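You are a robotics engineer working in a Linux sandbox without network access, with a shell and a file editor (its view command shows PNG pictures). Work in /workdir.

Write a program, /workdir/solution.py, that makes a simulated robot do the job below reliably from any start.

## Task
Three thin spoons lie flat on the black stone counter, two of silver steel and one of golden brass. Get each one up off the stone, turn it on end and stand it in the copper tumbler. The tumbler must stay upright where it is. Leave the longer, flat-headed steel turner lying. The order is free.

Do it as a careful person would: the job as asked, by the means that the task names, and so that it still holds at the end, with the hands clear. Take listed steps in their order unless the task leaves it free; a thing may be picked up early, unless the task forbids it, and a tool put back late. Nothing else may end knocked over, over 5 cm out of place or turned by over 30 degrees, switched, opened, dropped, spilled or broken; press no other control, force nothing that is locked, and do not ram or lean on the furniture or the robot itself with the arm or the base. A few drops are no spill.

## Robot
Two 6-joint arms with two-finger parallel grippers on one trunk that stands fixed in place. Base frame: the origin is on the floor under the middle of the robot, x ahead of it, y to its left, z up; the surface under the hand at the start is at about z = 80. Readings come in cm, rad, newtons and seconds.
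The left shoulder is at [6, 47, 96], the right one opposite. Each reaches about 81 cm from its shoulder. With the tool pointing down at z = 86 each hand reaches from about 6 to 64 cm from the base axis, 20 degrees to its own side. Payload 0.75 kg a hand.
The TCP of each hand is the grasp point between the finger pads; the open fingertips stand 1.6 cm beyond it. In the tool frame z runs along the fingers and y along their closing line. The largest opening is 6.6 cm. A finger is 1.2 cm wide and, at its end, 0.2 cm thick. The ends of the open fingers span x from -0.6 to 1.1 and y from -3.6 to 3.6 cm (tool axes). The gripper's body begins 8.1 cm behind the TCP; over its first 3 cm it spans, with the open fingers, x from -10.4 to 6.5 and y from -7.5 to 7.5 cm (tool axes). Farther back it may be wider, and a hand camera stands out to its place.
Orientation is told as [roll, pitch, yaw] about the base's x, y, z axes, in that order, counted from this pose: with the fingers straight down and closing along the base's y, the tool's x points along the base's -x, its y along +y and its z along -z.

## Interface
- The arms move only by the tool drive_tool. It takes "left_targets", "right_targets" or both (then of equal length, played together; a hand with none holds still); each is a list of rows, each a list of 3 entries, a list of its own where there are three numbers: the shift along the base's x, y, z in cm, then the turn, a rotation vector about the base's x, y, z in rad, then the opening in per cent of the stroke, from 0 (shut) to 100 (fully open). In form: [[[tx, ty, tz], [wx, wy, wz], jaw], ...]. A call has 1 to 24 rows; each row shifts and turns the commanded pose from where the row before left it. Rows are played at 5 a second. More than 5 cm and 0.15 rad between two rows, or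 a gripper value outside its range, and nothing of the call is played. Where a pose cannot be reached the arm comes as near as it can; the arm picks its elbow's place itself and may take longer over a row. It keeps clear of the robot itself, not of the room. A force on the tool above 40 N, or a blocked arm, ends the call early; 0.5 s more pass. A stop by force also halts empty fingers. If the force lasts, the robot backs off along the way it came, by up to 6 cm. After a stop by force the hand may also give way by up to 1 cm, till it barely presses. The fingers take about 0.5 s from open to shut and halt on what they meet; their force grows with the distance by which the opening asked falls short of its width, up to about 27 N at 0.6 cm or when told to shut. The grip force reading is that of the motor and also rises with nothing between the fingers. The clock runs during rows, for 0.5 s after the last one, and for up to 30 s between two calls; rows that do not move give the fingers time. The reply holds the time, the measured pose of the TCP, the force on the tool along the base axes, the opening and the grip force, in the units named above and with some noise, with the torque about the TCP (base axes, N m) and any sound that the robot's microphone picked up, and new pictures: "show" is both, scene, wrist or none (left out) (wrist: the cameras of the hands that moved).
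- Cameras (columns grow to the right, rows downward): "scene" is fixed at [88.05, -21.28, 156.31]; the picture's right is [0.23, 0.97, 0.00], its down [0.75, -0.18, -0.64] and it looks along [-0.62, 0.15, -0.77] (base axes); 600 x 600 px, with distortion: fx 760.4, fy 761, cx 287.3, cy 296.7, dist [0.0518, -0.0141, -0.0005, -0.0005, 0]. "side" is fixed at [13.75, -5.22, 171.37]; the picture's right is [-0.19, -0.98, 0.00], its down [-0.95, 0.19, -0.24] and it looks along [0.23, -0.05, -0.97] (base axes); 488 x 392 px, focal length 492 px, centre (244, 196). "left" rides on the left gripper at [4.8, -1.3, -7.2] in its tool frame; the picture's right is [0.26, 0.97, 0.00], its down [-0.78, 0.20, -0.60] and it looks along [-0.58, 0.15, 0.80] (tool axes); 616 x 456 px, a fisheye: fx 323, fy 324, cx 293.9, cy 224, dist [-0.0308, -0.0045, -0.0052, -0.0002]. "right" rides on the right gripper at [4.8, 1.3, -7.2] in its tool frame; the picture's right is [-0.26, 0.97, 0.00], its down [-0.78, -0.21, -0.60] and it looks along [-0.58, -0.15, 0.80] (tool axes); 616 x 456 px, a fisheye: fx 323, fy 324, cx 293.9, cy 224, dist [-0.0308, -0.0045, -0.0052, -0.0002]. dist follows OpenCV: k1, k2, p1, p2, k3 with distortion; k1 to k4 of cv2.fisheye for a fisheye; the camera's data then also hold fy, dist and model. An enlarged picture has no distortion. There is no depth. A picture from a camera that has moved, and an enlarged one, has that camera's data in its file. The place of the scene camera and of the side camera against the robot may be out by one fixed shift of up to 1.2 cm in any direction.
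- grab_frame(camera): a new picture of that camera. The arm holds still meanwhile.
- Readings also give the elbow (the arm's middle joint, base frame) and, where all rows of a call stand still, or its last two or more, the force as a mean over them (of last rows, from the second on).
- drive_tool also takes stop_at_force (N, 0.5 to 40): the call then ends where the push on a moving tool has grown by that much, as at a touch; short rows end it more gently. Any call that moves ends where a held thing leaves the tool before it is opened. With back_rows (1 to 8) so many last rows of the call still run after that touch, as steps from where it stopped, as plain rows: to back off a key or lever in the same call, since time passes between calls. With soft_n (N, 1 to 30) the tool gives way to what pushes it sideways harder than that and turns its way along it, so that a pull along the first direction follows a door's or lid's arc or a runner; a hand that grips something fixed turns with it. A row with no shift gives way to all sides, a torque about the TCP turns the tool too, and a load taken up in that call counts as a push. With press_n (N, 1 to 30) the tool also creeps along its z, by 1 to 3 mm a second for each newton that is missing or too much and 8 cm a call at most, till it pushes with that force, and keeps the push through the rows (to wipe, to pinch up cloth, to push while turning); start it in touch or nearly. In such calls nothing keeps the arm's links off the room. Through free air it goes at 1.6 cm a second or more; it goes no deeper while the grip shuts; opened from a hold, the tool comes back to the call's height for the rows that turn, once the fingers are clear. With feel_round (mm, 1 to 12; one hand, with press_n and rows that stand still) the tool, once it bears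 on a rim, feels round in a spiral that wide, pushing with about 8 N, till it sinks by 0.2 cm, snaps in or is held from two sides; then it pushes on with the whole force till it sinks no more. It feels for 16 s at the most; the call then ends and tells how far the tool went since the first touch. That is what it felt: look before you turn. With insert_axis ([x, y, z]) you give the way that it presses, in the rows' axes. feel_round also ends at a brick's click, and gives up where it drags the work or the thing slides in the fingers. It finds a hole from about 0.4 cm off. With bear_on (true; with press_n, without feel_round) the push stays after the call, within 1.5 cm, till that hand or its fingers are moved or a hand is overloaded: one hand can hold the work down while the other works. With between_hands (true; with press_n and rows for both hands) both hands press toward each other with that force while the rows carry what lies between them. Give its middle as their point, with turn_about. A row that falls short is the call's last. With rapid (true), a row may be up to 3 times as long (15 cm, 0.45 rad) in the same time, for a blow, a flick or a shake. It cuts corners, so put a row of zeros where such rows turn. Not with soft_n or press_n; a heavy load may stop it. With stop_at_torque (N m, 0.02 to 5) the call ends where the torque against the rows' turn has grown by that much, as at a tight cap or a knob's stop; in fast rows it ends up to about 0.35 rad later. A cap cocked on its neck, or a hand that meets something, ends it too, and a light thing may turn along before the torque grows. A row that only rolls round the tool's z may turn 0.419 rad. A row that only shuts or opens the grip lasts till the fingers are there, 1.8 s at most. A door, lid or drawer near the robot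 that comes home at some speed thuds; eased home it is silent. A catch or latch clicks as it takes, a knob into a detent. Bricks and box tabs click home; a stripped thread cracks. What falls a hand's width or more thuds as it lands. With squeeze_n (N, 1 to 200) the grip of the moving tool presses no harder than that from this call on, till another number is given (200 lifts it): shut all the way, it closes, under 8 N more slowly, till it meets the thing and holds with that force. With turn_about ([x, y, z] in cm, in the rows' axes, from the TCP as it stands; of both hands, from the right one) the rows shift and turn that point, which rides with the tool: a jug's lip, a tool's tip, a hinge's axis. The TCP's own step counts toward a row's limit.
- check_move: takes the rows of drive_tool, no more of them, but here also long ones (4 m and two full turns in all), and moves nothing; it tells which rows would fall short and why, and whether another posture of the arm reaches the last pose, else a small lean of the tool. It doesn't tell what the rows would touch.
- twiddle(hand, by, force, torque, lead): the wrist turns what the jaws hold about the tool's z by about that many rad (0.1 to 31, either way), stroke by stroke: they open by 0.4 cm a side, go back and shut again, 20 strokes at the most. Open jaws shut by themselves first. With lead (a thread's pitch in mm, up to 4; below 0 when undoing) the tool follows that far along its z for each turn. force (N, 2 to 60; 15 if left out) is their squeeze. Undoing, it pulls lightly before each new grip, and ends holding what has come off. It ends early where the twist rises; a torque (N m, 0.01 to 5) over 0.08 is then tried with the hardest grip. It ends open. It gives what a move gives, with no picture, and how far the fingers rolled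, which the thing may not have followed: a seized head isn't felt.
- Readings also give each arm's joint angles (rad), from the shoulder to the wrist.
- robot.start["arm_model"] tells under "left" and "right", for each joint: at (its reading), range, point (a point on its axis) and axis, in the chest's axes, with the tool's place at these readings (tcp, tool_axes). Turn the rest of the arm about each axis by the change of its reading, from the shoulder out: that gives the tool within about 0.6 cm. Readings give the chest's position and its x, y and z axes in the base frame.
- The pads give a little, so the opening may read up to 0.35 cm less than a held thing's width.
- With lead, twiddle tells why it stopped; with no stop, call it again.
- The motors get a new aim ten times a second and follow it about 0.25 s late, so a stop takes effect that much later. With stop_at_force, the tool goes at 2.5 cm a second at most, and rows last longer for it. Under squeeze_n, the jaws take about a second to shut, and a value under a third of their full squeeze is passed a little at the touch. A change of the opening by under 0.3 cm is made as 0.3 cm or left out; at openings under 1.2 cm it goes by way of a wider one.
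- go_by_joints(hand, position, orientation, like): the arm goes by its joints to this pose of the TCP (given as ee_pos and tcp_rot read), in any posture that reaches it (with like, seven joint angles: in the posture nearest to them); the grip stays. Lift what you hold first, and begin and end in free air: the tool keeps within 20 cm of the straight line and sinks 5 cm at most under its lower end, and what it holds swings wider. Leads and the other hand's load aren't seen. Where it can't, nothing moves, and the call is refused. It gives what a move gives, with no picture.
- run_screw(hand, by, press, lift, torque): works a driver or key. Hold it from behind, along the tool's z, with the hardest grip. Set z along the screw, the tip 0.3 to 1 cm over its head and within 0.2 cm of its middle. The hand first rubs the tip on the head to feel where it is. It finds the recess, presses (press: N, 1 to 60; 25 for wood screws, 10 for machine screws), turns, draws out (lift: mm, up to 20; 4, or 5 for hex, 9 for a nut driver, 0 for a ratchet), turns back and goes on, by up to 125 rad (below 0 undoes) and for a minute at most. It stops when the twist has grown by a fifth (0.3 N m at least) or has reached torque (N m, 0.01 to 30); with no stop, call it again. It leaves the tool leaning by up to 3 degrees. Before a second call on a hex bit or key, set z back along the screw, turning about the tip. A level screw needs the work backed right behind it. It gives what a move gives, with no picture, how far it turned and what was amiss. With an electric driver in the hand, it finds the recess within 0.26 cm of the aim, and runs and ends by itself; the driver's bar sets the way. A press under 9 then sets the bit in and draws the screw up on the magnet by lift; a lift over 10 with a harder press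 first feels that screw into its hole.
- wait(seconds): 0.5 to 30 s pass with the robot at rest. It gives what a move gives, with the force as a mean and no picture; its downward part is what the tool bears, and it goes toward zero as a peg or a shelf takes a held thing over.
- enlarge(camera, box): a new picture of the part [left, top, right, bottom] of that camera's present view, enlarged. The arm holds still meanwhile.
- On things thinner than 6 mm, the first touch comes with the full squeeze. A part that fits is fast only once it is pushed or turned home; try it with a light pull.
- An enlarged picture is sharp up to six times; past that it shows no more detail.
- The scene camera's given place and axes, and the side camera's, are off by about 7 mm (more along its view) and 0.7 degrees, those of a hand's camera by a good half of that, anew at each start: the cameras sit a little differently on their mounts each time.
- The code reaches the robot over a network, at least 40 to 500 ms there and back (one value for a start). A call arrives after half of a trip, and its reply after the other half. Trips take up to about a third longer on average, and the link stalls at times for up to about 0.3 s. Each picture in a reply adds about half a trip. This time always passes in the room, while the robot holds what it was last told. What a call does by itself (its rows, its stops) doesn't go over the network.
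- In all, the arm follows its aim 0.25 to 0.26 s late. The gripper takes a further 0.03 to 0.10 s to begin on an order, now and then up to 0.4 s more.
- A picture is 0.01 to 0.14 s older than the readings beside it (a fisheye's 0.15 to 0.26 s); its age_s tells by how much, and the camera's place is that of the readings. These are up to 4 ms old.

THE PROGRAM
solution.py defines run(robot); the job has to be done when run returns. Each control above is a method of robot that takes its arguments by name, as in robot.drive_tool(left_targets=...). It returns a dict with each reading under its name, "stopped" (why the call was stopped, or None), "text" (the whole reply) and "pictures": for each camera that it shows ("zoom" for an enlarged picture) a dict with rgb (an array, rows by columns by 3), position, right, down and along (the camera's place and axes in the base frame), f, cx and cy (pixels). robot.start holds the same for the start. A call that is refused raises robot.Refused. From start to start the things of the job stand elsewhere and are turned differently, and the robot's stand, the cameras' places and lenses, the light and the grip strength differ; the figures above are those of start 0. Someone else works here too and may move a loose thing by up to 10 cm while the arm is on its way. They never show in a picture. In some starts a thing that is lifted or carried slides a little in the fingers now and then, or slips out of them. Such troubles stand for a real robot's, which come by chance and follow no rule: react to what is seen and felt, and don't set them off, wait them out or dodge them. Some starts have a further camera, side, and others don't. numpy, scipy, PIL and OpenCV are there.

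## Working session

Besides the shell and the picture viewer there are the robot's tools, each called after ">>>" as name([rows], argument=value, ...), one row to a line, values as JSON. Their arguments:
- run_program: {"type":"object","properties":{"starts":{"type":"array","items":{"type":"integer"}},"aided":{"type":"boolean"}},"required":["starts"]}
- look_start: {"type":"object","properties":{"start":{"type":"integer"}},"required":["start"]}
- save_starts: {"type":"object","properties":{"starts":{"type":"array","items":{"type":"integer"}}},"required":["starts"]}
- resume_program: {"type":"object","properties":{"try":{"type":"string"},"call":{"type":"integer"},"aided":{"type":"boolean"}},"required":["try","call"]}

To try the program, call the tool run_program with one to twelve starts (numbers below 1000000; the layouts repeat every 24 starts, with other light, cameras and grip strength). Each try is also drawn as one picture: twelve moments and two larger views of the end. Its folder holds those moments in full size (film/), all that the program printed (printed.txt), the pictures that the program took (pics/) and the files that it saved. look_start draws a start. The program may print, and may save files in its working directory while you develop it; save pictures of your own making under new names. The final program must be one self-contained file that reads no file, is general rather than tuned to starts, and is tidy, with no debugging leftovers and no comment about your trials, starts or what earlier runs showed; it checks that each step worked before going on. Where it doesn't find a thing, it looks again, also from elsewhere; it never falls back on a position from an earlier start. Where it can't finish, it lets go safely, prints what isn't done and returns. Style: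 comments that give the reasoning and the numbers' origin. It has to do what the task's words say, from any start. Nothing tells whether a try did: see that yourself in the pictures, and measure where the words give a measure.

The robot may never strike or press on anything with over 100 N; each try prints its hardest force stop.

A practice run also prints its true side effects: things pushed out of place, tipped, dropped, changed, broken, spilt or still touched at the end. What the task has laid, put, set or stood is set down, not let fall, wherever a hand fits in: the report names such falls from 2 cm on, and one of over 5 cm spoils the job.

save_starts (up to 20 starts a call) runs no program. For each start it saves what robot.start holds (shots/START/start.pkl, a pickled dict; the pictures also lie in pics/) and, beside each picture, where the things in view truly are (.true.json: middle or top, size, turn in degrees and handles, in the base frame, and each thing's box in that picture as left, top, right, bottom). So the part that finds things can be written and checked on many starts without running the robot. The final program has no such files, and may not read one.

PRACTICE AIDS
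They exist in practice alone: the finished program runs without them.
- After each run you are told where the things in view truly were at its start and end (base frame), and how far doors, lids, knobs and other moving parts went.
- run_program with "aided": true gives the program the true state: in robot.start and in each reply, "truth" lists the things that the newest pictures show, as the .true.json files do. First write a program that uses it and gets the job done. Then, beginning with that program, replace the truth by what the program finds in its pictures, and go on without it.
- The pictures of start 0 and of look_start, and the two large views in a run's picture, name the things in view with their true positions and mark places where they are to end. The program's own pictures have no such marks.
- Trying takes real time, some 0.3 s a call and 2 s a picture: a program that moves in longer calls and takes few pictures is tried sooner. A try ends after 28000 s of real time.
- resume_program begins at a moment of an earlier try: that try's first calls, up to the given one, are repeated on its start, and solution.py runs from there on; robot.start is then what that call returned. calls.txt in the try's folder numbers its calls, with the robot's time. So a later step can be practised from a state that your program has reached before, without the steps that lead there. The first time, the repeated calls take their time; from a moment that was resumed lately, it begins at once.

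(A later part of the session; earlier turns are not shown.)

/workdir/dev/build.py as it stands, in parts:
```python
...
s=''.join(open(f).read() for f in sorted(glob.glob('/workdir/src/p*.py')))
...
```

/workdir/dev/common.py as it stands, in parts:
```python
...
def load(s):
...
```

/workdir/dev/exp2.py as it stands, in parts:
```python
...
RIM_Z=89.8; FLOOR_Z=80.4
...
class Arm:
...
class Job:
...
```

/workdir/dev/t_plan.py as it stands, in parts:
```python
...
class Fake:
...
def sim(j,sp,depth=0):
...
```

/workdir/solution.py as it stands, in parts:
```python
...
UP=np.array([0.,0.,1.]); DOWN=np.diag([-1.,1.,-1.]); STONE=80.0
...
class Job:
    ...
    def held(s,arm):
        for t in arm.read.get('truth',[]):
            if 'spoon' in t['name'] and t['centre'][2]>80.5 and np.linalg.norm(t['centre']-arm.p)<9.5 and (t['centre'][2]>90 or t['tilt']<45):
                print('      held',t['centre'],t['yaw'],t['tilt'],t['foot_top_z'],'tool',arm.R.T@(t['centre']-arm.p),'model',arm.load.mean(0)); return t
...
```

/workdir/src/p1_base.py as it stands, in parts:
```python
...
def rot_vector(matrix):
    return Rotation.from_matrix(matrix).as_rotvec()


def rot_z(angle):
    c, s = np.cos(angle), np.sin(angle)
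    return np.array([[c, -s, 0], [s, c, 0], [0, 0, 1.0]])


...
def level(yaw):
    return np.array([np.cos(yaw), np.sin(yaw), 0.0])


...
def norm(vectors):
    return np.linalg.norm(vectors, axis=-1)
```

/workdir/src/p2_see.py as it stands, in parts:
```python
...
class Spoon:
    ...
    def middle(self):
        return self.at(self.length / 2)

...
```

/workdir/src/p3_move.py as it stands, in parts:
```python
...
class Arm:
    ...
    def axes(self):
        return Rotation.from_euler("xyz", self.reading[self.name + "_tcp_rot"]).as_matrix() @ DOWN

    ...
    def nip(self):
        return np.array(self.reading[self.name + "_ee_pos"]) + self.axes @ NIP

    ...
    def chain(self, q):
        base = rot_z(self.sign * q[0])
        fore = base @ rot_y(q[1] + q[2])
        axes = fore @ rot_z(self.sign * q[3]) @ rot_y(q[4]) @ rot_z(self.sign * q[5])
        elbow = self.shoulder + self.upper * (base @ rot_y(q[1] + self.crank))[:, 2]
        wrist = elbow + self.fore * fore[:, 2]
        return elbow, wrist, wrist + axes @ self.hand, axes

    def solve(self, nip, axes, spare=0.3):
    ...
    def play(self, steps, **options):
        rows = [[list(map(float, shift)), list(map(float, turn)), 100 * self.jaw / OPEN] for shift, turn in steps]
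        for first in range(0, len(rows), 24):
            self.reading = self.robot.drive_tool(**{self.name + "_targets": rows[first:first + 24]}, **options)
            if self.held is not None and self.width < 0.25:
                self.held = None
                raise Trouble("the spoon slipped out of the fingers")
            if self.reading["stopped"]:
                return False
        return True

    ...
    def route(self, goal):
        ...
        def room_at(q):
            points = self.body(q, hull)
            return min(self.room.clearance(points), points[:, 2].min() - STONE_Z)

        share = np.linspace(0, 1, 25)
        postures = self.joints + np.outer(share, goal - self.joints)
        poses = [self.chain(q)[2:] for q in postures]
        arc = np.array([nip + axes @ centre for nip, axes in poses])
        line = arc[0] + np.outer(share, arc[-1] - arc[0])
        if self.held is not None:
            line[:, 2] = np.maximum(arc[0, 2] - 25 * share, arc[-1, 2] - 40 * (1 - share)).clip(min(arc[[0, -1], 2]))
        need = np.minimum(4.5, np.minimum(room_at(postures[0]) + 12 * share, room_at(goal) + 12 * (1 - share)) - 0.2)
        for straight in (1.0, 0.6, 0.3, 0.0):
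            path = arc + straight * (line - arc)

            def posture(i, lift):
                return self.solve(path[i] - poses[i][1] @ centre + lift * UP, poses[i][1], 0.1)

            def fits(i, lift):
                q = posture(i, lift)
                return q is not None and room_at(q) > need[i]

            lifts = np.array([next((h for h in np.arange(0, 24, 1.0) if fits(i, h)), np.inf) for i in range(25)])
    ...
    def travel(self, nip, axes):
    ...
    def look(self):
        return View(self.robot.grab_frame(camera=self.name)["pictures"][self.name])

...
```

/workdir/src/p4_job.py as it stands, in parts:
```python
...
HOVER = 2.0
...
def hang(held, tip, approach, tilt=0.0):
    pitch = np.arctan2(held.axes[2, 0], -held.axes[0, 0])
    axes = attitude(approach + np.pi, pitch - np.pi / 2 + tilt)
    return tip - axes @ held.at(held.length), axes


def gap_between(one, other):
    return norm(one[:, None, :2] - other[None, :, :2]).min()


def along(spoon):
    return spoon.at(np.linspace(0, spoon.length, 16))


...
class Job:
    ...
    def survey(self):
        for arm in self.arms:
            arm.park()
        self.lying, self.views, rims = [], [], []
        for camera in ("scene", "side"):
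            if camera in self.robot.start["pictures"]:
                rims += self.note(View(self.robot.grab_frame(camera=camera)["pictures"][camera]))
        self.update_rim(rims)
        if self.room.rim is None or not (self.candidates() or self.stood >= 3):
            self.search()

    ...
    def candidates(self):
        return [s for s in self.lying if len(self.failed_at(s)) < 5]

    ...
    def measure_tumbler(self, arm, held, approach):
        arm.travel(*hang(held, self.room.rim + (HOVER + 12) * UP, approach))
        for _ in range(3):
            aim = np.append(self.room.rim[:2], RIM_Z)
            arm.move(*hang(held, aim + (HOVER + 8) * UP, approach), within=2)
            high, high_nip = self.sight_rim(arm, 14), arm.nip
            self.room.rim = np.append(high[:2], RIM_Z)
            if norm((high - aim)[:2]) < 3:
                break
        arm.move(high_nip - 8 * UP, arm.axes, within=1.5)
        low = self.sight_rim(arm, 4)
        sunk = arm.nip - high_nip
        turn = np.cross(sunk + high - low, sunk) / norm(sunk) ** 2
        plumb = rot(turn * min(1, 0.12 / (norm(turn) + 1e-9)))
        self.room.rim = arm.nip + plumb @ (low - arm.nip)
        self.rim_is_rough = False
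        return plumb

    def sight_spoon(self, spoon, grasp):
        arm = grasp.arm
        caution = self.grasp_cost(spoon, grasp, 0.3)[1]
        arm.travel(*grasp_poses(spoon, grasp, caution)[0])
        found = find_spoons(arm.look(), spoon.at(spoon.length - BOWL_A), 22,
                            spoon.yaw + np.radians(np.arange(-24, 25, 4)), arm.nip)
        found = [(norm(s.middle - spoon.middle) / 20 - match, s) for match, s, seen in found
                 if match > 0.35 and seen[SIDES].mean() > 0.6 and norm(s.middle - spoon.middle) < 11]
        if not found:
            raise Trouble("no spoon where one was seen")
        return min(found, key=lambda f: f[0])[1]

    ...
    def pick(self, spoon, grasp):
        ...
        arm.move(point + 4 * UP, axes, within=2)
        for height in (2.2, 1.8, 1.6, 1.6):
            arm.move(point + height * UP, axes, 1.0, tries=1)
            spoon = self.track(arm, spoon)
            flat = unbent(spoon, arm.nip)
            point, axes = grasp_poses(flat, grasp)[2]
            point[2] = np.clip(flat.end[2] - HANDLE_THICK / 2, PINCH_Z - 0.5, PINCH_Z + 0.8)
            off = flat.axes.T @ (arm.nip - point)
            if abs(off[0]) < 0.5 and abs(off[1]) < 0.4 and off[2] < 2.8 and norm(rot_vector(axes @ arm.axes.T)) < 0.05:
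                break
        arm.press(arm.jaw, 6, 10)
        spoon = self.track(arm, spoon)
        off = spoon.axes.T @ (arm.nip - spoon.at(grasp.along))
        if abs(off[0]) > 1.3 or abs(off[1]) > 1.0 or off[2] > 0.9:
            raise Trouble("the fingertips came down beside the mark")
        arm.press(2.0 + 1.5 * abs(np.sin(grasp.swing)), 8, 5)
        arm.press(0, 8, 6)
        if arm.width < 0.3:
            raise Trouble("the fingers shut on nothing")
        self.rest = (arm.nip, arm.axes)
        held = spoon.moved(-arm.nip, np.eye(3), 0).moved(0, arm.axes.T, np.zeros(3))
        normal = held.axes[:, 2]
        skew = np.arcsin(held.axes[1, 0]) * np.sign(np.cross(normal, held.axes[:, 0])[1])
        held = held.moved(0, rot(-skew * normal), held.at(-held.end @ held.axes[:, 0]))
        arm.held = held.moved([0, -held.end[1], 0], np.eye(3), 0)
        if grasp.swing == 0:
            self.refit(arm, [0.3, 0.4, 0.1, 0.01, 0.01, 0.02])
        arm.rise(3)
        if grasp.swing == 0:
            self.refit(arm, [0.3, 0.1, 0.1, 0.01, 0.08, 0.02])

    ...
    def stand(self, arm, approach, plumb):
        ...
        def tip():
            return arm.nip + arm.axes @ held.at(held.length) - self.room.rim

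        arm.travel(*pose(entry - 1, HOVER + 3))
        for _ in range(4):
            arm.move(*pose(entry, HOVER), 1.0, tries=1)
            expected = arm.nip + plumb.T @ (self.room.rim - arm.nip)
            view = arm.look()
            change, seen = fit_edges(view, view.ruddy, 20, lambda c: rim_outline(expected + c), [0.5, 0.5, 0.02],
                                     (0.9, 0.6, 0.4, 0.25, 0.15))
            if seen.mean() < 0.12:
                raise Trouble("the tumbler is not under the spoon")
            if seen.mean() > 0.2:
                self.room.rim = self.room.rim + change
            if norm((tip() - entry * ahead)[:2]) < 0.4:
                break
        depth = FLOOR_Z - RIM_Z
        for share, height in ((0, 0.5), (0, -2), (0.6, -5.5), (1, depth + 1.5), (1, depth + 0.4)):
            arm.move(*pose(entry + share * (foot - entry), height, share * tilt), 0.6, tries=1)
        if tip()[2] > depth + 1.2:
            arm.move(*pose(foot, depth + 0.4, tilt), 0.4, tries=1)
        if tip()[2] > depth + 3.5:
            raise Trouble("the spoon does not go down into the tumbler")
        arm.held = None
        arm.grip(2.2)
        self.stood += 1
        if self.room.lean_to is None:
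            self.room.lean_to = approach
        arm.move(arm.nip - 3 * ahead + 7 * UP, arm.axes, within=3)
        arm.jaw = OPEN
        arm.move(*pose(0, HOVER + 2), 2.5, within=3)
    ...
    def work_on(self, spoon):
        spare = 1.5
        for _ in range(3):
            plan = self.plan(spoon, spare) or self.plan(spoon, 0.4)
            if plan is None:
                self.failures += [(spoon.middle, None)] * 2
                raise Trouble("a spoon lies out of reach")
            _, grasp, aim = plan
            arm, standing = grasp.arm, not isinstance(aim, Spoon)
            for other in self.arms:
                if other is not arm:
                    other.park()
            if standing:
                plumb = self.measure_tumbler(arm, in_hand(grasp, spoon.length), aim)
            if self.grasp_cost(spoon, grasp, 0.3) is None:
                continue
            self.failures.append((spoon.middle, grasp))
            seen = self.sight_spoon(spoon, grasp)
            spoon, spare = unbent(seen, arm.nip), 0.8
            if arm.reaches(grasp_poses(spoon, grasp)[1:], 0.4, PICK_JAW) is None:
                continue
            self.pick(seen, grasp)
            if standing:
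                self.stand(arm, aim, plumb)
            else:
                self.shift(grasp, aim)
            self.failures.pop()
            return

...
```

```bash
cd /workdir && cat dev/a2.py && cat dev/build.py && cat dev/t_plan.py && cat dev/lg.py && cat dev/common.py && ls runs && cat shots/0/pics/*scene*.true.json | head -60
```

```text
import numpy as np, cv2, pickle
from scipy.spatial.transform import Rotation as Rot
UP=np.array([0.,0.,1.]); DOWN=np.diag([-1.,1.,-1.]); STONE=80.0
RIM_Z=89.8; FLOOR_Z=80.4
NIP=np.array([0.55,0,1.5])
def turn(v): return Rot.from_rotvec(v).as_matrix()
def turn_of(R): return Rot.from_matrix(R).as_rotvec()
def Rz(t): c,s=np.cos(t),np.sin(t); return np.array([[c,-s,0],[s,c,0],[0,0,1.]])
def Ry(t): c,s=np.cos(t),np.sin(t); return np.array([[c,0,s],[0,1.,0],[-s,0,c]])
def wrap(a): return (a+np.pi)%(2*np.pi)-np.pi
def level(yaw): return np.array([np.cos(yaw),np.sin(yaw),0.])
def attitude(heading,lean): return Rz(heading)@Ry(-lean)@DOWN
def hull():
    pts=[]
    for t in np.linspace(0.15,1,6):
        for x in (-0.6-3.5*t,1.1+2.5*t):
            for y in (-1,0,1): pts.append((x,y*(2.2+3.5*t),1.6-9.7*t))
    for z in (-8.1,-11.1):
        for x in (-4.5,-1.5,1.5,4.5):
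            for y in (-7.5,-4,0,4,7.5): pts.append((x,y,z))
        for x in (-10.4,-7.5,6.5):
            for y in (-3.2,0,3.2): pts.append((x,y,z))
    for x in (3.3,6.5):
        for y in (-3,0,3): pts.append((x,y,-6.5))
    for z in (-14,-18,-22):
        for a in np.arange(0,6.2,0.785): pts.append((4.5*np.cos(a),4.5*np.sin(a),z))
    return np.array(pts)
HULL=hull()
class Spoon:
    def __init__(s,end,yaw,length): s.end=np.array([end[0],end[1],STONE+0.15]); s.yaw=yaw; s.length=length
    def at(s,d): return s.end+d*level(s.yaw)
    def __repr__(s): return f'Spoon({s.at(s.length/2)[:2]},{np.degrees(s.yaw):.0f},{s.length})'
class Arm:
    def __init__(s,robot,name):
        s.robot=robot; s.name=name; s.jaw=100; s.read=robot.start; s.load=np.zeros((0,3))
        m=robot.start['arm_model'][name]
        s.idx=[i for i,a in enumerate(m['axis']) if np.linalg.norm(a)>.5]
        s.range=np.array(m['range'])[s.idx]
        P=np.array(m['point'])[s.idx]
        s.S=np.array(robot.start['chest position'])+P[1]; s.sign=np.sign(m['axis'][0][2])
        s.l1=np.linalg.norm(P[2]-P[1]); s.l2=np.linalg.norm(P[4]-P[2]); s.l3=np.linalg.norm(m['tcp']-P[4])
        u=P[2]-P[1]; at=np.array(m['at'])[s.idx]
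        s.a1=np.arctan2(u@level(s.sign*at[0]),u[2])-at[1]
    def fk(s,q):
        A=Rz(s.sign*q[0]); B=A@Ry(q[1]+q[2])
        R=B@Rz(s.sign*q[3])@Ry(q[4])@Rz(s.sign*q[5])
        return s.S+s.l1*(A@Ry(q[1]+s.a1))[:,2]+s.l2*B[:,2]+s.l3*R[:,2],R
    def ik(s,p,R,reach=59.8):
        W=p-s.l3*R[:,2]-s.S; d=np.linalg.norm(W)
        if not 12<d<reach: return None
        yaw=np.arctan2(W[1],W[0]); e=np.arccos((d*d-s.l1**2-s.l2**2)/(2*s.l1*s.l2))
        q2=np.arctan2(np.hypot(W[0],W[1]),W[2])-np.arctan2(s.l2*np.sin(e),s.l1+s.l2*np.cos(e))-s.a1; q3=e+s.a1
        M=(Rz(yaw)@Ry(q2+q3)).T@R
        q=np.array([s.sign*yaw,q2,q3,s.sign*np.arctan2(M[1,2],M[0,2]),np.arccos(np.clip(M[2,2],-1,1)),s.sign*np.arctan2(M[2,1],-M[2,0])])
        if np.all(q>s.range[:,0]+0.08) and np.all(q<s.range[:,1]-0.08) and q[4]>0.3: return q
    @property
    def p(s): return np.array(s.read[s.name+'_ee_pos'])
    @property
    def R(s): return Rot.from_euler('xyz',s.read[s.name+'_tcp_rot']).as_matrix()@DOWN
    @property
    def q(s): return np.array(s.read[s.name+'_joint angles'])[s.idx]
    @property
    def width(s): return s.read[s.name+'_gripper_width']
    def play(s,rows,show='none',**k):
        for i in range(0,len(rows),24):
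            s.read=s.robot.drive_tool(**{s.name+'_targets':rows[i:i+24]},show=show if i+24>=len(rows) else 'none',**k)
            if s.read['stopped']: print('   STOP',s.read['stopped'][:250]); return False
        return True
    def follow(s,poses,step=3.5,swing=0.13,still=0,**k):
        rows=[]; p0,R0=s.p,s.R
        for p,R in poses:
            d=p-p0; w=turn_of(R@R0.T); n=max(1,int(np.ceil(max(np.linalg.norm(d)/step,np.linalg.norm(w)/swing))))
            rows+=[[(d/n).tolist(),(w/n).tolist(),s.jaw]]*n; p0,R0=p,R
        return s.play(rows+[[[0,0,0],[0,0,0],s.jaw]]*still,**k)
    def go(s,p,R=None,**k): return s.follow([(p,s.R if R is None else R)],**k)
    def grip(s,cm,n=3,**k):
        s.jaw=float(np.clip(cm/6.6*100,0,100)); return s.play([[[0,0,0],[0,0,0],s.jaw]]*n,**k)
    def route(s,q0,q1,room):
        best=None
        t=np.linspace(0,1,41)
        for lift in (0,0.08,0.16,0.25,0.35,0.5):
            ease=np.clip((t-0.1)/0.8,0,1) if lift else t
            Q=q0+np.outer(ease,q1-q0); Q[:,1]-=lift*np.minimum(1,4*np.minimum(t,1-t))
            P=[s.fk(q) for q in Q]
            c=np.array([room.clearance(p,R,s.load) for p,R in P])
            worst=(c-np.minimum(2.0,np.minimum(c[0]+8*t,c[-1]+8*(1-t)))).min()
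            if best is None or worst>best[0]: best=(worst,P)
            if worst>-0.3: break
        return best
    def travel(s,p,R,room,**k):
        q=s.ik(p,R,60.4)
        worst,P=s.route(s.q,q,room)
        if worst<-0.3: print('   route tight',worst)
        keep=[]; last=P[0]
        for a,b in zip(P[1:],P[2:]):
            if np.linalg.norm(b[0]-last[0])>3.5 or np.linalg.norm(turn_of(b[1]@last[1].T))>0.13: keep.append(a); last=a
        ok=s.follow(keep+[P[-1]],**k)
        if np.abs(s.q-q).max()>0.2: print('   posture differs',s.q,q)
        return ok
    def say(s,tag):
        o=s.read
        print(f"{s.name[0]} {tag:9s} t={o['time']:.1f} p={s.p} F={o[s.name+'_force']} w={s.width} q={s.q}")
class Room:
    def __init__(s): s.cup=None; s.inside=0
    def clearance(s,p,R,load=np.zeros((0,3)),cup=True):
        P=p+np.vstack([HULL,load])@R.T
        c=[(P[18:,2]-STONE).min(), np.maximum(P[:,0]-20,P[:,2]-84).min(), np.max([48-P[:,0],P[:,1]+48,P[:,2]-93],0).min()]
        if cup and s.cup is not None:
            r=np.hypot(*(P[:,:2]-s.cup[:2]).T)
            c.append(np.maximum(r-3.6,P[:,2]-RIM_Z).min()-1)
            if s.inside: c.append(np.max([r-6.5,P[:,2]-97.5,RIM_Z-P[:,2]],0).min()-1)
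        return min(c)

GRIP_AT=2.5
def nip_pose(point,R): return point-R@NIP,R
def upright(approach,lean,tilt=0): return attitude(approach+np.pi,lean-np.pi/2+tilt)
def spoon_axis(lean): return np.array([-np.cos(lean),0,np.sin(lean)])
def grasp_ok(arm,point,heading,lean,room,reach):
    R=attitude(heading,lean); qs=[]
    for off in (0*UP,3*UP,6*UP):
        p,_=nip_pose(point+off,R); q=arm.ik(p,R,reach if not off.any() else 60)
        if q is None or room.clearance(p,R)<1.0: return None
        qs.append(q)
    if np.abs(np.diff(qs,axis=0)).max()>0.6: return None
    return qs[0]
def insert_ok(arm,cup,approach,lean,reach=58.5):
    qs=[]
    for z,tilt,back in ((93,0.15,-2.5),(93,0,0),(100,0,0),(107,0,0),(107,0,8)):
        R=upright(approach,lean,tilt); p,_=nip_pose(np.array([cup[0],cup[1],z])-back*level(approach),R)
        q=arm.ik(p,R,reach)
        if q is None: return None
        qs.append(q)
    if np.abs(np.diff(qs,axis=0)).max()>0.7: return None
    return qs[0]
LEANS=np.radians([30,20,10])
def approaches(arm,cup,lean): return [a for a in np.radians(np.arange(-150,151,10)) if insert_ok(arm,cup,a,lean) is not None]
def seg_dist(a,b,c,d):
    P=np.linspace(a,b,9)[:,None,:2]; Q=np.linspace(c,d,12)[None,:,:2]
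    return np.linalg.norm(P-Q,axis=2).min()
class Job:
    def __init__(s,robot):
        s.r=robot; s.arms=[Arm(robot,h) for h in ('left','right')]; s.room=Room(); s.approach=None
    def truth(s,pics=True):
        T={}
        for c in [c for c in ('scene','side') if c in s.r.start['pictures']]:
            o=s.r.grab_frame(camera=c)
            for t in o['truth']: T[(t['name'],tuple(t.get('centre',t.get('top'))))]=t
        return list(T.values())
    def survey(s):
        T=s.truth(); s.flat=[]; spoons=[]
        for t in T:
            if t['name']=='copper tumbler': s.room.cup=np.array(t['centre']); print('  cup',t['centre'],t['tilt'])
            if 'spoon' in t['name'] or 'turner' in t['name']:
                yaw=np.radians(t['yaw']); sp=Spoon(np.array(t['centre'])-level(yaw)*t['size'][0]/2,yaw,t['size'][0])
                if t['centre'][2]<81:
                    s.flat.append(sp)
                    if 'spoon' in t['name']: spoons.append(sp)
                else: print('  standing',t['name'],np.array(t['centre'])-s.room.cup if s.room.cup is not None else t['centre'],t['yaw'],t['tilt'],t['foot_top_z'])
        s.ins={(a.name,l):approaches(a,s.room.cup,l) for a in s.arms for l in LEANS}
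        return spoons
    def park(s,arm):
        p=arm.S+[20,0,12]; arm.travel(p,attitude(0,0),s.room)
    def direct(s,sp,reach=58.8):
        best=None
        for arm in s.arms:
            for i,lean in enumerate(LEANS):
                A=s.ins[arm.name,lean]
                if not A: continue
                q=grasp_ok(arm,sp.at(GRIP_AT),sp.yaw,lean,s.room,reach)
                if q is None: continue
                a0=0 if s.approach is None else s.approach
                a=min(A,key=lambda a:abs(wrap(a-a0)))
                cost=0.3*i+abs(wrap(a-a0))+max(0,0.7-q[4])*2
                if best is None or cost<best[0]: best=(cost,arm,lean,a)
        return best
    def shift_plan(s,sp):
        G=[]
        for arm in s.arms:
            for d in (2.5,5,7.5,sp.length-5.5):
                for flip in (0,np.pi):
                    for lean in np.radians([0,15,30,-15,40]):
                        q=grasp_ok(arm,sp.at(d),sp.yaw+flip,lean,s.room,58.8)
                        if q is not None: G.append((abs(lean-0.15)+abs(d-7.5)*0.05+max(0,0.7-q[4])*2+max(0,0.8-q[2]),arm,d,flip,lean))
        G.sort(key=lambda g:g[0])
        T=[]
        mid=sp.at(sp.length/2)
        for x in np.arange(36,58,4):
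            for y in np.arange(-32,33,4):
                for yaw in np.radians(np.arange(-180,180,20)):
                    T.append((np.hypot(x-mid[0],y-mid[1])/10+abs(wrap(yaw-sp.yaw))*0.5,x,y,yaw))
        T.sort()
        for c,x,y,yaw in T:
            t=Spoon(np.array([x,y,0])-level(yaw)*sp.length/2,yaw,sp.length)
            a,b=t.at(0),t.at(t.length)
            if min(a[0],b[0])<34 or max(abs(a[1]),abs(b[1]))>37: continue
            if seg_dist(a,b,s.room.cup,s.room.cup)<9: continue
            if any(seg_dist(a,b,o.at(0),o.at(o.length))<6 for o in s.flat if o is not sp): continue
            d=s.direct(t,56)
            if d is None or d[0]>0.9: continue
            for _,arm,dd,flip,lean in G:
                if grasp_ok(arm,t.at(dd),yaw+flip,lean,s.room,58.8) is not None: return arm,dd,flip,lean,t
    def tag(s,name,arm,**k): s.r.log.append(('tag',dict(name=name,arm=arm.name,**k),arm.read))
    def touch(s,arm,z,**k):
        arm.play([[[0,0,0],[0,0,0],arm.jaw]]*10,press_n=3,insert_axis=[0,0,-1],**k); arm.say('press'); print('      above nominal',round(arm.p[2]-z,2))
    def pick(s,arm,sp,d,heading,lean):
        R=attitude(heading,lean); arm.jaw=55
        p,_=nip_pose(sp.at(d),R); info=dict(end=sp.end,yaw=sp.yaw,length=sp.length,d=d,heading=heading,lean=lean)
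        arm.travel(p+6*UP,R,s.room,still=1,show='wrist'); arm.say('look'); s.tag('look',arm,**info)
        arm.go(p+3*UP,R,still=1,step=1.5)
        arm.go(p+1.5*UP,R,still=1,step=1,show='wrist'); print('      err',arm.p-p-1.5*UP,turn_of(arm.R@R.T)); s.tag('near',arm,**info)
        for t in arm.read['truth']:
            if 'spoon' in t['name'] and 1<np.linalg.norm(t['centre']-sp.at(sp.length/2))<11 and t['centre'][2]<81 and all(np.linalg.norm(t['centre']-o.at(o.length/2))>1 for o in s.flat):
                print('MOVED',t); arm.go(arm.p+6*UP); return False
        s.touch(arm,p[2],show='wrist'); print('      err',arm.p-p,turn_of(arm.R@R.T)); s.tag('touch',arm,**info)
        arm.grip(0,4,show='wrist'); arm.say('shut'); s.tag('shut',arm,**info)
        arm.go(arm.p+5*UP,step=1,still=1,show='wrist'); arm.say('lift'); s.tag('lift',arm,**info)
        a=R.T@level(sp.yaw)
        arm.load=NIP+np.outer(np.linspace(-d,sp.length-d,6),a)
        s.held(arm)
        return arm.width>0.3
    def held(s,arm):
        for t in arm.read.get('truth',[]):
            if 'spoon' in t['name'] and t['centre'][2]>80.5 and np.linalg.norm(t['centre']-arm.p)<9.5 and (t['centre'][2]>90 or t['tilt']<45):
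                print('      held',t['centre'],t['yaw'],t['tilt'],t['foot_top_z'],'tool',arm.R.T@(t['centre']-arm.p),'model',arm.load.mean(0)); return t
    def shift(s,sp,plan):
        arm,d,flip,lean,t=plan; print('SHIFT',sp,arm.name,d,flip,np.degrees(lean),t)
        if s.pick(arm,sp,d,sp.yaw+flip,lean):
            R=attitude(t.yaw+flip,lean); p,_=nip_pose(t.at(d),R)
            arm.travel(p+3*UP,R,s.room,show='wrist'); arm.say('moved'); s.tag('moved',arm); s.held(arm)
            s.touch(arm,p[2])
        arm.grip(3); arm.load=np.zeros((0,3))
        arm.go(arm.p+6*UP,step=1.5)
        s.park(arm)
    def stand(s,sp,plan):
        _,arm,lean,a=plan; print('STAND',sp,arm.name,np.degrees(lean),np.degrees(a))
        if s.approach is None: s.approach=a
        tip=NIP+(sp.length-GRIP_AT)*spoon_axis(lean); cup=s.room.cup*[1,1,0]; e=level(a)
        def pose(foot,z,tilt=0):
            R=upright(a,lean,tilt); return cup+foot*e+z*UP-R@tip,R
        arm.jaw=100
        arm.travel(*pose(-5,RIM_Z+5),s.room); arm.go(*pose(-0.5,RIM_Z+2.5),step=2); arm.go(*pose(-0.5,RIM_Z+2),step=2,still=1,show='wrist'); s.tag('teach',arm,a=a,lean=lean)
        if not s.pick(arm,sp,GRIP_AT,sp.yaw,lean):
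            arm.grip(3); arm.load=np.zeros((0,3)); s.park(arm); return
        arm.travel(*pose(-5,RIM_Z+5),s.room,still=1,show='wrist'); arm.say('back'); s.held(arm); s.tag('back',arm)
        arm.go(*pose(-0.5,RIM_Z+2.5),step=2); arm.go(*pose(-0.5,RIM_Z+2),step=2,still=1,show='both'); arm.say('over'); t=s.held(arm); s.tag('over',arm)
        if arm.width<0.3:
            print('LOST'); arm.grip(3); arm.load=np.zeros((0,3)); s.park(arm); return
        for u in arm.read['truth']:
            if u['name']=='copper tumbler': cup=np.array(u['centre'])*[1,1,0]
        if t:
            off=arm.R.T@(t['centre']-arm.p)-arm.load.mean(0); tip+=off
        foot=[-0.7,-1.0,-1.0][s.room.inside]; tilt=0.2; low=[0.6,1.2,1.6][s.room.inside]
        for f,z,tl in ((-0.7,RIM_Z+1,0),(-0.8,RIM_Z-2,0),(foot,FLOOR_Z+4,tilt/2),(foot,FLOOR_Z+low,tilt)):
            p,R=pose(f,z,tl)
            arm.go(p,R,step=0.6,swing=0.03,still=1,show='wrist'); arm.say('in'); print('      err',arm.p-p,turn_of(arm.R@R.T)); s.tag('in',arm)
            for t in arm.read['truth']:
                if ('spoon' in t['name'] and t['centre'][2]>81) or t['name']=='copper tumbler': print('        ',t['name'],np.array(t['centre'])-cup,t['yaw'],t['tilt'],t['foot_top_z'])
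        arm.grip(2.5,4,show='wrist'); arm.load=np.zeros((0,3)); s.room.inside+=1; s.tag('open',arm)
        arm.go(arm.p-3*e+7*UP,step=1.5); arm.jaw=100
        arm.go(*pose(-0.5,RIM_Z+2),still=1,show='wrist'); s.tag('after',arm)
        s.park(arm)
    def run(s):
        s.room.cup=np.array([t for t in s.r.start['truth'] if t['name']=='copper tumbler'][0]['centre'])
        for a in s.arms: s.park(a)
        for k in range(8):
            spoons=s.survey(); print('lying',spoons)
            if not spoons: break
            plans=[(s.direct(sp),sp) for sp in spoons]
            good=[(p,sp) for p,sp in plans if p]
            bad=[sp for p,sp in plans if not p]
            sh=[(s.shift_plan(sp),sp) for sp in bad[:1]]
            if sh and sh[0][0]: s.shift(sh[0][1],sh[0][0])
            elif good:
                p,sp=min(good,key=lambda g:g[0][0]-g[1].length); s.stand(sp,p)
            else: print('no plan'); break
        for c in ('scene',):
            pic=s.r.start['pictures'][c]
            v=s.room.cup+[0,0,3]-pic['position']; u=pic['f']*v@pic['right']/(v@pic['along'])+pic['cx']; w=pic['f']*v@pic['down']/(v@pic['along'])+pic['cy']; h=pic['f']*12/(v@pic['along'])
            try: s.r.enlarge(camera=c,box=[int(max(0,u-h)),int(max(0,w-h)),int(u+h),int(w+h)])
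            except s.r.Refused as e: print(e)
class Rec:
    def __init__(s,robot): s.r=robot; s.start=robot.start; s.Refused=robot.Refused; s.log=[('start',{},robot.start)]
    def __getattr__(s,n):
        f=getattr(s.r,n)
        def g(**k):
            o=f(**k); s.log.append((n,k,o)); return o
        return g
    def save(s): pickle.dump(s.log,open('log.pkl','wb'))
def run(robot):
    np.set_printoptions(precision=2,suppress=True,linewidth=200)
    r=Rec(robot)
    try: Job(r).run()
    finally: r.save()
import sys,glob
s=''.join(open(f).read() for f in sorted(glob.glob('/workdir/src/p*.py')))
if __name__=='__main__':
    if 'dev' in sys.argv: s+=open('/workdir/dev/hook.py').read()
    open('/workdir/solution.py','w').write(s)
import sys,time; sys.path.insert(0,'dev')
from common import load
from build import s as SRC
exec(SRC)
np.set_printoptions(precision=1,suppress=True,linewidth=200)
class Fake:
    def __init__(s,st): s.start=st
def setq(arm,q):
    _,_,nip,R=arm.chain(q); o=dict(arm.reading); qq=np.zeros(7); qq[arm.real]=q
    o[arm.name+'_joint angles']=qq; o[arm.name+'_ee_pos']=nip-R@NIP; o[arm.name+'_tcp_rot']=Rotation.from_matrix(R@DOWN).as_euler('xyz'); arm.reading=o
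def go(arm,nip,R):
    q=arm.solve(nip,R,.15); P=arm.route(q); setq(arm,q)
    c=np.array([p+r@(arm.held.middle if arm.held is not None else np.zeros(3)) for p,r in P]); return c
def sim(j,sp,depth=0):
    t0=time.time(); p=j.plan(sp,1.5) or j.plan(sp,.4)
    if p is None: return 'NOPLAN'
    c,g,aim=p; arm=g.arm; out='%s%d c%.1f'%(arm.name[0],round(np.degrees(g.lean)),c)
    try:
        arm.held=None; arm.jaw=OPEN; home=(arm.shoulder+[20,0,12],attitude(0,0)); setq(arm,arm.solve(*home))
        if not isinstance(aim,Spoon): go(arm,*hang(in_hand(g,sp.length),j.room.rim+14*UP,aim)); setq(arm,arm.solve(*hang(in_hand(g,sp.length),j.room.rim+2*UP,aim)))
        P=grasp_poses(sp,g,j.grasp_cost(sp,g,.3)[1]); go(arm,*P[0]); setq(arm,arm.solve(*P[1])); arm.jaw=0
        if isinstance(aim,Spoon):
            flip=np.pi*round(g.swing/np.pi); h=in_hand(g,sp.length); arm.held=h.moved(0,rot(flip*h.axes[:,2]),np.zeros(3))
            C=go(arm,*grasp_poses(aim,g._replace(swing=flip))[1]); arm.held=None; arm.jaw=OPEN; go(arm,*home)
            j.lying=[s for s in j.lying if s is not sp]+[aim]
            return 'SHIFT(%s d%.0f sw%.1f to %s %d z%.0f %.0fs)>'%(out,g.along,g.swing,aim.middle[:2],np.degrees(aim.yaw),C[:,2].max(),time.time()-t0)+(sim(j,aim,1) if not depth else '??')
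        arm.held=in_hand(g,sp.length); C=go(arm,*hang(arm.held,j.room.rim+5*UP-1.5*level(aim),aim)); arm.held=None; arm.jaw=OPEN; go(arm,*home)
        if j.room.lean_to is None: j.room.lean_to=aim
        j.lying=[s for s in j.lying if s is not sp]
        return out+' a%d z%.0f/%.0f x%.0f'%(round(np.degrees(aim)),np.median(C[:,2]),C[:,2].max(),C[:,0].min()-min(C[0,0],C[-1,0]))
    except Trouble as e: return out+' TROUBLE '+str(e)
if __name__=='__main__':
  for n in range(int(sys.argv[1]),int(sys.argv[2])):
    st,T=load(n); j=Job(Fake(st)); j.rim_is_rough=False
    j.room.rim=np.array([t for t in T if t['name']=='copper tumbler'][0]['centre'][:2]+[RIM_Z])
    j.lying=[Spoon(np.array(t['centre'])-level(np.radians(t['yaw']))*(t['size'][0]+.55)/2,rot_z(np.radians(t['yaw'])),t['size'][0]+.55) for t in T if 'spoon' in t['name']]
    print(n,' | '.join(sim(j,sp) for sp in sorted(j.lying,key=lambda s:gap_between(along(s),j.room.rim[None]))))
import pickle,numpy as np,cv2,sys
sys.path.insert(0,'/workdir/dev')
from mont import mont
def L(r): return pickle.load(open(f'/workdir/runs/{r}/log.pkl','rb'))
def tags(log): return [(i,k,o) for i,(n,k,o) in enumerate(log) if n=='tag']
import pickle, json, glob, numpy as np, cv2, os
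def load(s):
    st=pickle.load(open(f'/workdir/shots/{s}/start.pkl','rb'))
    things={}
    for f in glob.glob(f'/workdir/shots/{s}/pics/*.true.json'):
        for t in json.load(open(f))['things']:
            key=(t['name'],tuple(t.get('centre',t.get('top'))))
            things[key]=t
    return st,list(things.values())
003_start0
004_start3
004_start4
005_start0
005_start1
005_start2
005_start5
005_start6
005_start7
005_start8
005_start9
006_start2
006_start5
006_start9
{"time_s": 0.0, "things": [{"name": "steel spoon", "centre": [36.3, 3.5, 80.2], "size": [15.0, 3.0, 0.5], "yaw": 88.0, "tilt": 0, "foot_top_z": [80.0, 80.5], "box": [322, 314, 443, 348]}, {"name": "tumbler", "top": [48.9, -13.6, 80.4], "size": [3.6, 3.6], "yaw": -74.0}, {"name": "brass spoon", "centre": [38.5, -31.6, 80.2], "size": [17.0, 3.0, 0.5], "yaw": 40.0, "tilt": 0, "foot_top_z": [80.0, 80.5], "box": [42, 369, 157, 453]}, {"name": "steel spoon", "centre": [55.4, 7.5, 80.2], "size": [15.0, 3.0, 0.5], "yaw": 175.0, "tilt": 0, "foot_top_z": [80.0, 80.5], "box": [442, 399, 500, 531]}, {"name": "copper tumbler", "centre": [48.9, -13.7, 84.9], "size": [6.6, 6.7, 9.8], "yaw": -74.0, "tilt": 0, "foot_top_z": [80.0, 89.8], "box": [232, 377, 306, 475]}, {"name": "steel turner", "centre": [65.0, -28.9, 80.1], "size": [22.0, 6.5, 0.3], "yaw": -90.0, "tilt": 0, "foot_top_z": [80.0, 80.3], "box": [234, 604, 265, 612]}, {"name": "sink side top drawer", "centre": [46.6, 5.5, 61.4], "handles": [[25.6, 5.5, 64.0]], "moves": "slides", "axis": [-1.0, 0.0, 0.0], "now": 0.0, "shut_open": [0.0, 36.8]}]}
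```

View /workdir/start0/pics/000_scene.png

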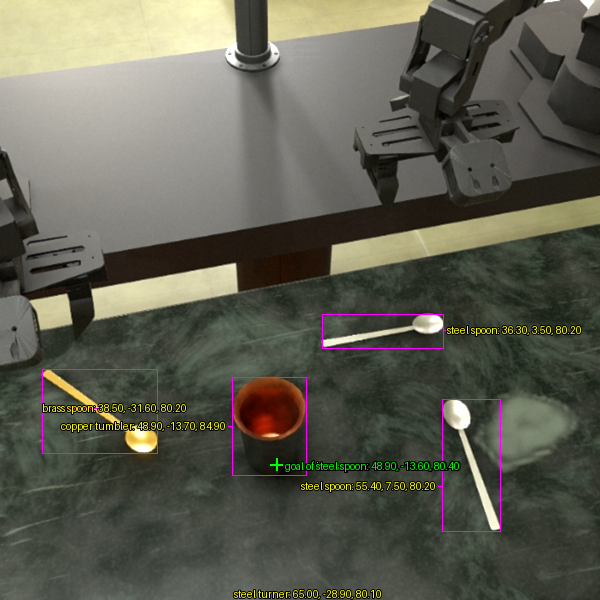

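```bash
cd /workdir && sed -i 's/j.room.rim+14\*UP/j.room.rim+10*UP/' dev/t_plan.py && time python3 dev/t_plan.py 0 24
```

```text
0 r10 c0.9 a0 z100/104 x0 | r20 c0.0 a0 z93/103 x0 | SHIFT(l15 c1.1 d10 sw3.1 to [46.  8.] 59 z86 0s)>r20 c0.0 a0 z99/103 x0
1 SHIFT(l15 c0.8 d10 sw3.1 to [50.  4.] 80 z88 0s)>r20 c0.1 a0 z100/103 x-0 | l20 c0.0 a0 z98/108 x-0 | r10 c0.5 a0 z96/110 x0
2 r20 c0.1 a0 z96/104 x0 | l20 c0.2 a-10 z107/111 x0 | l20 c0.2 a-10 z100/106 x0
3 l20 c0.0 a0 z90/103 x0 | SHIFT(l15 c0.4 d5 sw3.1 to [54. 24.] -119 z85 0s)>l20 c0.0 a0 z101/111 x0 | SHIFT(r15 c0.5 d3 sw3.1 to [ 46. -12.] 119 z85 0s)>r20 c0.3 a20 z100/108 x0
4 r20 c0.0 a0 z101/104 x0 | l20 c0.0 a0 z108/111 x0 | l10 c0.9 a0 z100/111 x0
5 r20 c0.0 a0 z96/104 x0 | SHIFT(l15 c0.2 d5 sw3.1 to [54. 20.] 40 z85 0s)>l20 c0.0 a0 z103/110 x0 | l10 c0.9 a0 z99/103 x0
6 r20 c0.6 a0 z100/104 x0 | SHIFT(l15 c0.3 d5 sw3.1 to [54. 28.] -119 z85 0s)>l20 c0.0 a0 z96/111 x-0 | l10 c0.5 a0 z94/103 x0
7 r20 c0.0 a0 z101/104 x0 | l20 c0.4 a-20 z103/111 x-0 | l20 c0.4 a-20 z94/103 x-0
8 SHIFT(r15 c0.5 d5 sw3.1 to [ 38. -12.] -80 z85 0s)>l20 c0.0 a0 z91/104 x-0 | l20 c0.0 a0 z103/109 x0 | l20 c0.0 a0 z101/109 x0
9 r20 c0.2 a0 z101/104 x0 | SHIFT(l15 c0.6 d3 sw3.1 to [38. 12.] 80 z85 0s)>r20 c0.0 a0 z92/106 x-0 | l10 c1.4 a-40 z91/109 x0
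10 SHIFT(r15 c1.1 d12 sw3.1 to [ 54. -20.] -59 z85 0s)>r20 c0.1 a0 z94/104 x-0 | l20 c0.0 a0 z103/110 x0 | l20 c0.0 a0 z93/103 x0
11 l20 c0.5 a0 z100/103 x0 | l20 c0.0 a0 z96/103 x0 | r20 c0.3 a10 z91/108 x0
12 l20 c0.0 a0 z100/103 x0 | r20 c0.1 a0 z92/110 x0 | SHIFT(l30 c1.1 d10 sw3.1 to [54. 24.] 59 z85 0s)>l20 c0.0 a0 z102/110 x0
13 SHIFT(l15 c0.4 d3 sw3.1 to [38. 20.] 100 z85 0s)>l20 c0.0 a0 z96/103 x0 | r20 c0.0 TROUBLE no free way for the right arm | l20 c0.0 a0 z102/110 x0
14 l20 c0.6 a0 z99/103 x0 | SHIFT(l15 c1.0 d10 sw3.1 to [54. 20.] 59 z85 0s)>l20 c0.0 a0 z100/110 x0 | SHIFT(r0 c0.9 d3 sw3.1 to [ 38. -28.] -100 z85 0s)>r20 c0.0 a0 z98/110 x-0
15 l20 c0.0 a0 z91/103 x0 | SHIFT(r15 c0.7 d5 sw3.1 to [ 46. -16.] 140 z85 0s)>r20 c0.5 a20 z92/104 x0 | l20 c0.5 a0 z104/110 x0
16 SHIFT(l15 c0.9 d8 sw3.1 to [46. 16.] -140 z85 0s)>l20 c0.2 a-10 z91/104 x0 | SHIFT(l15 c0.4 d3 sw3.1 to [54. 28.] 80 z85 0s)>l20 c0.1 a-10 z102/109 x0 | r10 c1.4 a20 z95/104 x0
17 SHIFT(l15 c0.3 d5 sw0.0 to [46. 12.] 20 z86 0s)>l20 c0.2 a-10 z97/103 x0 | r20 c0.4 a-10 z106/111 x0 | SHIFT(l0 c0.9 d3 sw0.0 to [38. 28.] 100 z89 0s)>l20 c0.0 a-10 z98/109 x0
18 r20 c0.0 a0 z97/104 x0 | l10 c1.8 a-40 z107/111 x0 | r20 c0.0 a0 z93/103 x0
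19 l20 c0.0 a0 z93/103 x0 | r20 c1.2 a40 z91/104 x0 | l20 c0.2 a0 z102/111 x0
20 SHIFT(l15 c0.7 d10 sw3.1 to [42.  8.] -140 z87 0s)>l20 c0.1 a0 z100/103 x0 | l20 c0.4 a0 z105/111 x-0 | r20 c0.0 a0 z99/111 x-0
21 r20 c0.0 a0 z101/104 x-0 | SHIFT(l30 c1.7 d10 sw2.8 to [54. 24.] -119 z85 0s)>l20 c0.2 a-10 z96/110 x-0 | l20 c0.9 a-10 z90/106 x-0
22 SHIFT(l30 c1.4 d3 sw3.4 to [54. 28.] 59 z85 0s)>l20 c0.0 a0 z92/103 x-0 | r10 c0.9 a0 z92/104 x0 | l20 c0.5 a0 z102/110 x-0
23 r20 c0.5 a20 z100/104 x-0 | l10 c0.9 a20 z105/110 x0 | l20 c0.0 a20 z98/111 x-0
real	0m8.952s
user	0m9.076s
sys	0m0.052s
```

```bash
cd /workdir && cat > /tmp/t13.py <<'EOF'
import sys; sys.argv=['x','0','0']
exec(open('/workdir/dev/t_plan.py').read())
n=13
st,T=load(n); j=Job(Fake(st)); j.rim_is_rough=False
j.room.rim=np.array([t for t in T if t['name']=='copper tumbler'][0]['centre'][:2]+[RIM_Z])
j.lying=[Spoon(np.array(t['centre'])-level(np.radians(t['yaw']))*(t['size'][0]+.55)/2,rot_z(np.radians(t['yaw'])),t['size'][0]+.55) for t in T if 'spoon' in t['name']]
print(j.room.rim,[(s.middle,np.degrees(s.yaw)) for s in j.lying])
import traceback
old=Arm.route
def route(self,goal):
    try: return old(self,goal)
    except Trouble:
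        print('FAIL from',self.nip,self.joints,'to',self.chain(goal)[2],goal,self.held is not None, self.room.lean_to); raise
Arm.route=route
for sp in sorted(j.lying,key=lambda s:gap_between(along(s),j.room.rim[None])): print(sim(j,sp))
print(j.arms[1].limits, j.arms[1].shoulder)
EOF
python3 /tmp/t13.py
```

```text
[35.3 -2.  89.8] [(array([36.6, 20.9, 80.2]), np.float64(130.0)), (array([ 54. , -20. ,  80.2]), np.float64(114.00000000000001)), (array([56. , 23.7, 80.2]), np.float64(11.0))]
SHIFT(l15 c0.4 d3 sw3.1 to [38. 20.] 100 z85 0s)>l20 c0.0 a0 z96/103 x0
FAIL from [ 56.5 -25.6  84.2] [ 0.3  0.8  1.   0.4  1.4 -1.8] to [ 33.9  -2.  109.7] [ 1.4  0.4  1.4 -1.2  1.4 -1.5] True 0.0
r20 c0.0 TROUBLE no free way for the right arm
l20 c0.0 a0 z102/110 x0
[[-3.1  3.1]
 [-1.8  1.2]
 [ 0.   3.1]
 [-3.1  3.1]
 [-1.8  2.2]
 [-3.1  3.1]] [  6. -47.  96.]
```

```bash
cd /workdir && df -h . | tail -1 && du -sh runs && python3 - <<'EOF'
import re
p='/workdir/src/p3_move.py'; s=open(p).read()
s=s.replace('''        need = np.minimum(4.5, np.minimum(room_at(postures[0]) + 12 * share, room_at(goal) + 12 * (1 - share)) - 0.2)
        for straight in (1.0, 0.6, 0.3, 0.0):
            path = arc + straight * (line - arc)
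''','''        at_ends = np.minimum(room_at(postures[0]) + 12 * share, room_at(goal) + 12 * (1 - share)) - 0.2
        for margin, straight in product((4.5, 3.0, 1.5), (1.0, 0.6, 0.3, 0.0)):
            path, need = arc + straight * (line - arc), np.minimum(margin, at_ends)
''')
s=s.replace('''            if self.held is not None and self.width < 0.25:''','''            if self.reading["stopped"]: dbg("STOP", self.reading["stopped"][:90])  # DBG
            if self.held is not None and self.width < 0.25:''')
open(p,'w').write(s)
p='/workdir/src/p4_job.py'; s=open(p).read()
s=s.replace('''        arm.travel(*hang(held, self.room.rim + (HOVER + 12) * UP, approach))
''','''        starts = [hang(held, self.room.rim + (HOVER + extra) * UP, approach) for extra in (12, 10, 8)]
        arm.travel(*next((pose for pose in starts if arm.solve(*pose) is not None), starts[-1]))
''')
s=s.replace('''        self.rim_is_rough = False
''','''        self.rim_is_rough = False
        dbg("rim", self.room.rim, "high", high, "low", low, "plumb", np.degrees(rot_vector(plumb)), tag="rim", arm=arm)  # DBG
''')
s=s.replace('''        if self.room.rim is None or not (self.candidates() or self.stood >= 3):
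''','''        dbg("survey", self.room.rim, [(s.middle[:2].round(0).tolist(), round(np.degrees(s.yaw)), s.length) for s in self.lying], tag="survey")  # DBG
        if self.room.rim is None or not (self.candidates() or self.stood >= 3):
''')
s=s.replace('''        found = [(norm(s.middle - spoon.middle) / 20 - match, s) for match, s, seen in found''','''        dbg("sight", [(round(m, 2), round(seen[SIDES].mean(), 2), (s.middle - spoon.middle).round(1).tolist(), s.length) for m, s, seen in found[:2]], tag="sight", arm=arm)  # DBG
        found = [(norm(s.middle - spoon.middle) / 20 - match, s) for match, s, seen in found''')
s=s.replace('''            if abs(off[0]) < 0.5 and abs(off[1]) < 0.4''','''            dbg(" near", off, tag="near", arm=arm, spoon=spoon)  # DBG
            if abs(off[0]) < 0.5 and abs(off[1]) < 0.4''')
s=s.replace('''        if abs(off[0]) > 1.3 or''','''        dbg(" down", off, "z", arm.nip[2].round(2), tag="down", arm=arm, spoon=spoon)  # DBG
        if abs(off[0]) > 1.3 or''')
s=s.replace('''        if arm.width < 0.3:
''','''        dbg(" shut w", arm.width, "z", arm.nip[2].round(2))  # DBG
        if arm.width < 0.3:
''')
s=s.replace('''            arm.held = held
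        return seen''','''            arm.held = held
        dbg(" refit", held.end, held.axes[:, 0].round(3).tolist(), [round(seen[k].mean(), 2) for k in (END, SIDES, BOWL)], "w", arm.width, tag="refit", arm=arm, spoon=spoon)  # DBG
        return seen''')
s=s.replace('''            if seen.mean() < 0.12:
''','''            dbg(" over", round(seen.mean(), 2), change, "tip", tip(), "w", arm.width, tag="over", arm=arm, rim=expected + change)  # DBG
            if seen.mean() < 0.12:
''')
s=s.replace('''        if tip()[2] > depth + 1.2:
''','''            dbg("  in", tip(), tag="in", arm=arm, quiet=True)  # DBG
        if tip()[2] > depth + 1.2:
''')
s=s.replace('''        if tip()[2] > depth + 3.5:
''','''        dbg(" bottom", tip(), tag="bottom", arm=arm, look=True)  # DBG
        if tip()[2] > depth + 3.5:
''')
s=s.replace('''            for other in self.arms:
''','''            dbg("PLAN", arm.name, grasp.along, round(grasp.swing, 2), round(np.degrees(grasp.lean)), round(np.degrees(aim)) if standing else (aim.middle[:2], round(np.degrees(aim.yaw))))  # DBG
            for other in self.arms:
''')
open(p,'w').write(s)
EOF
cat > dev/build.py <<'EOF'
import sys,glob
raw=''.join(open(f).read() for f in sorted(glob.glob('/workdir/src/p*.py')))
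s=''.join(l for l in raw.splitlines(True) if not l.rstrip().endswith('# DBG'))
if __name__=='__main__':
    open('/workdir/solution.py','w').write(raw+open('/workdir/dev/hook.py').read() if 'dev' in sys.argv else s)
EOF
cat > dev/hook.py <<'EOF'


# ---- development wrapper (logging only)
import pickle, traceback
_R = None


def _pack(o):
    o = dict(o)
    if o.get("pictures"):
        o["pictures"] = {c: dict(p, rgb=cv2.imencode(".png", np.asarray(p["rgb"]))[1]) for c, p in o["pictures"].items()}
    return o


class Rec:
    def __init__(s, robot):
        s.r = robot; s.start = robot.start; s.Refused = robot.Refused; s.log = [("start", {}, _pack(robot.start))]; s.last = robot.start

    def __getattr__(s, n):
        f = getattr(s.r, n)
        def g(**k):
            o = f(**k); s.log.append((n, k, _pack(o))); s.last = o
            return o
        return g


def dbg(*a, tag=None, arm=None, quiet=False, look=False, **k):
    extra = ""
    if look and "truth" in _R.start:
        arm.look()
    if tag:
        k = {n: (dict(end=v.end, axes=v.axes, length=v.length) if isinstance(v, Spoon) else v) for n, v in k.items()}
        if arm is not None:
            k.update(arm=arm.name, nip=arm.nip, axes=arm.axes, held=None if arm.held is None else dict(end=arm.held.end, axes=arm.held.axes, length=arm.held.length))
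        _R.log.append(("tag", dict(name=tag, **k), None))
    T = _R.last.get("truth") or []
    if tag in ("over", "bottom", "after"):
        cup = [t for t in T if t["name"] == "copper tumbler"]
        for t in T:
            if cup and "spoon" in t["name"] and t["centre"][2] > 82:
                extra += " T(%s y%d t%d f%.1f)" % ((np.array(t["centre"]) - cup[0]["centre"])[:2].round(1), t["yaw"], t["tilt"], t["foot_top_z"][0])
    if not quiet:
        print("%d|%.0f" % (sum(n != "tag" for n, _, _ in _R.log) - 1, _R.last.get("time", 0)), *a, extra)


_run = run


def run(robot):
    global _R
    np.set_printoptions(precision=1, suppress=True, linewidth=250)
    _R = Rec(robot)
    try:
        _run(_R)
    finally:
        pickle.dump(_R.log, open("log.pkl", "wb"))
EOF
python3 dev/build.py dev && python3 dev/t_plan.py 13 14
```

```text
/dev/vda        252G  2.7G   79G   4% /
1.1G	runs
13 SHIFT(l15 c0.4 d3 sw3.1 to [38. 20.] 100 z85 0s)>l20 c0.0 a0 z96/103 x0 | r20 c0.0 a0 z96/110 x0 | l20 c0.0 a0 z102/110 x0
```

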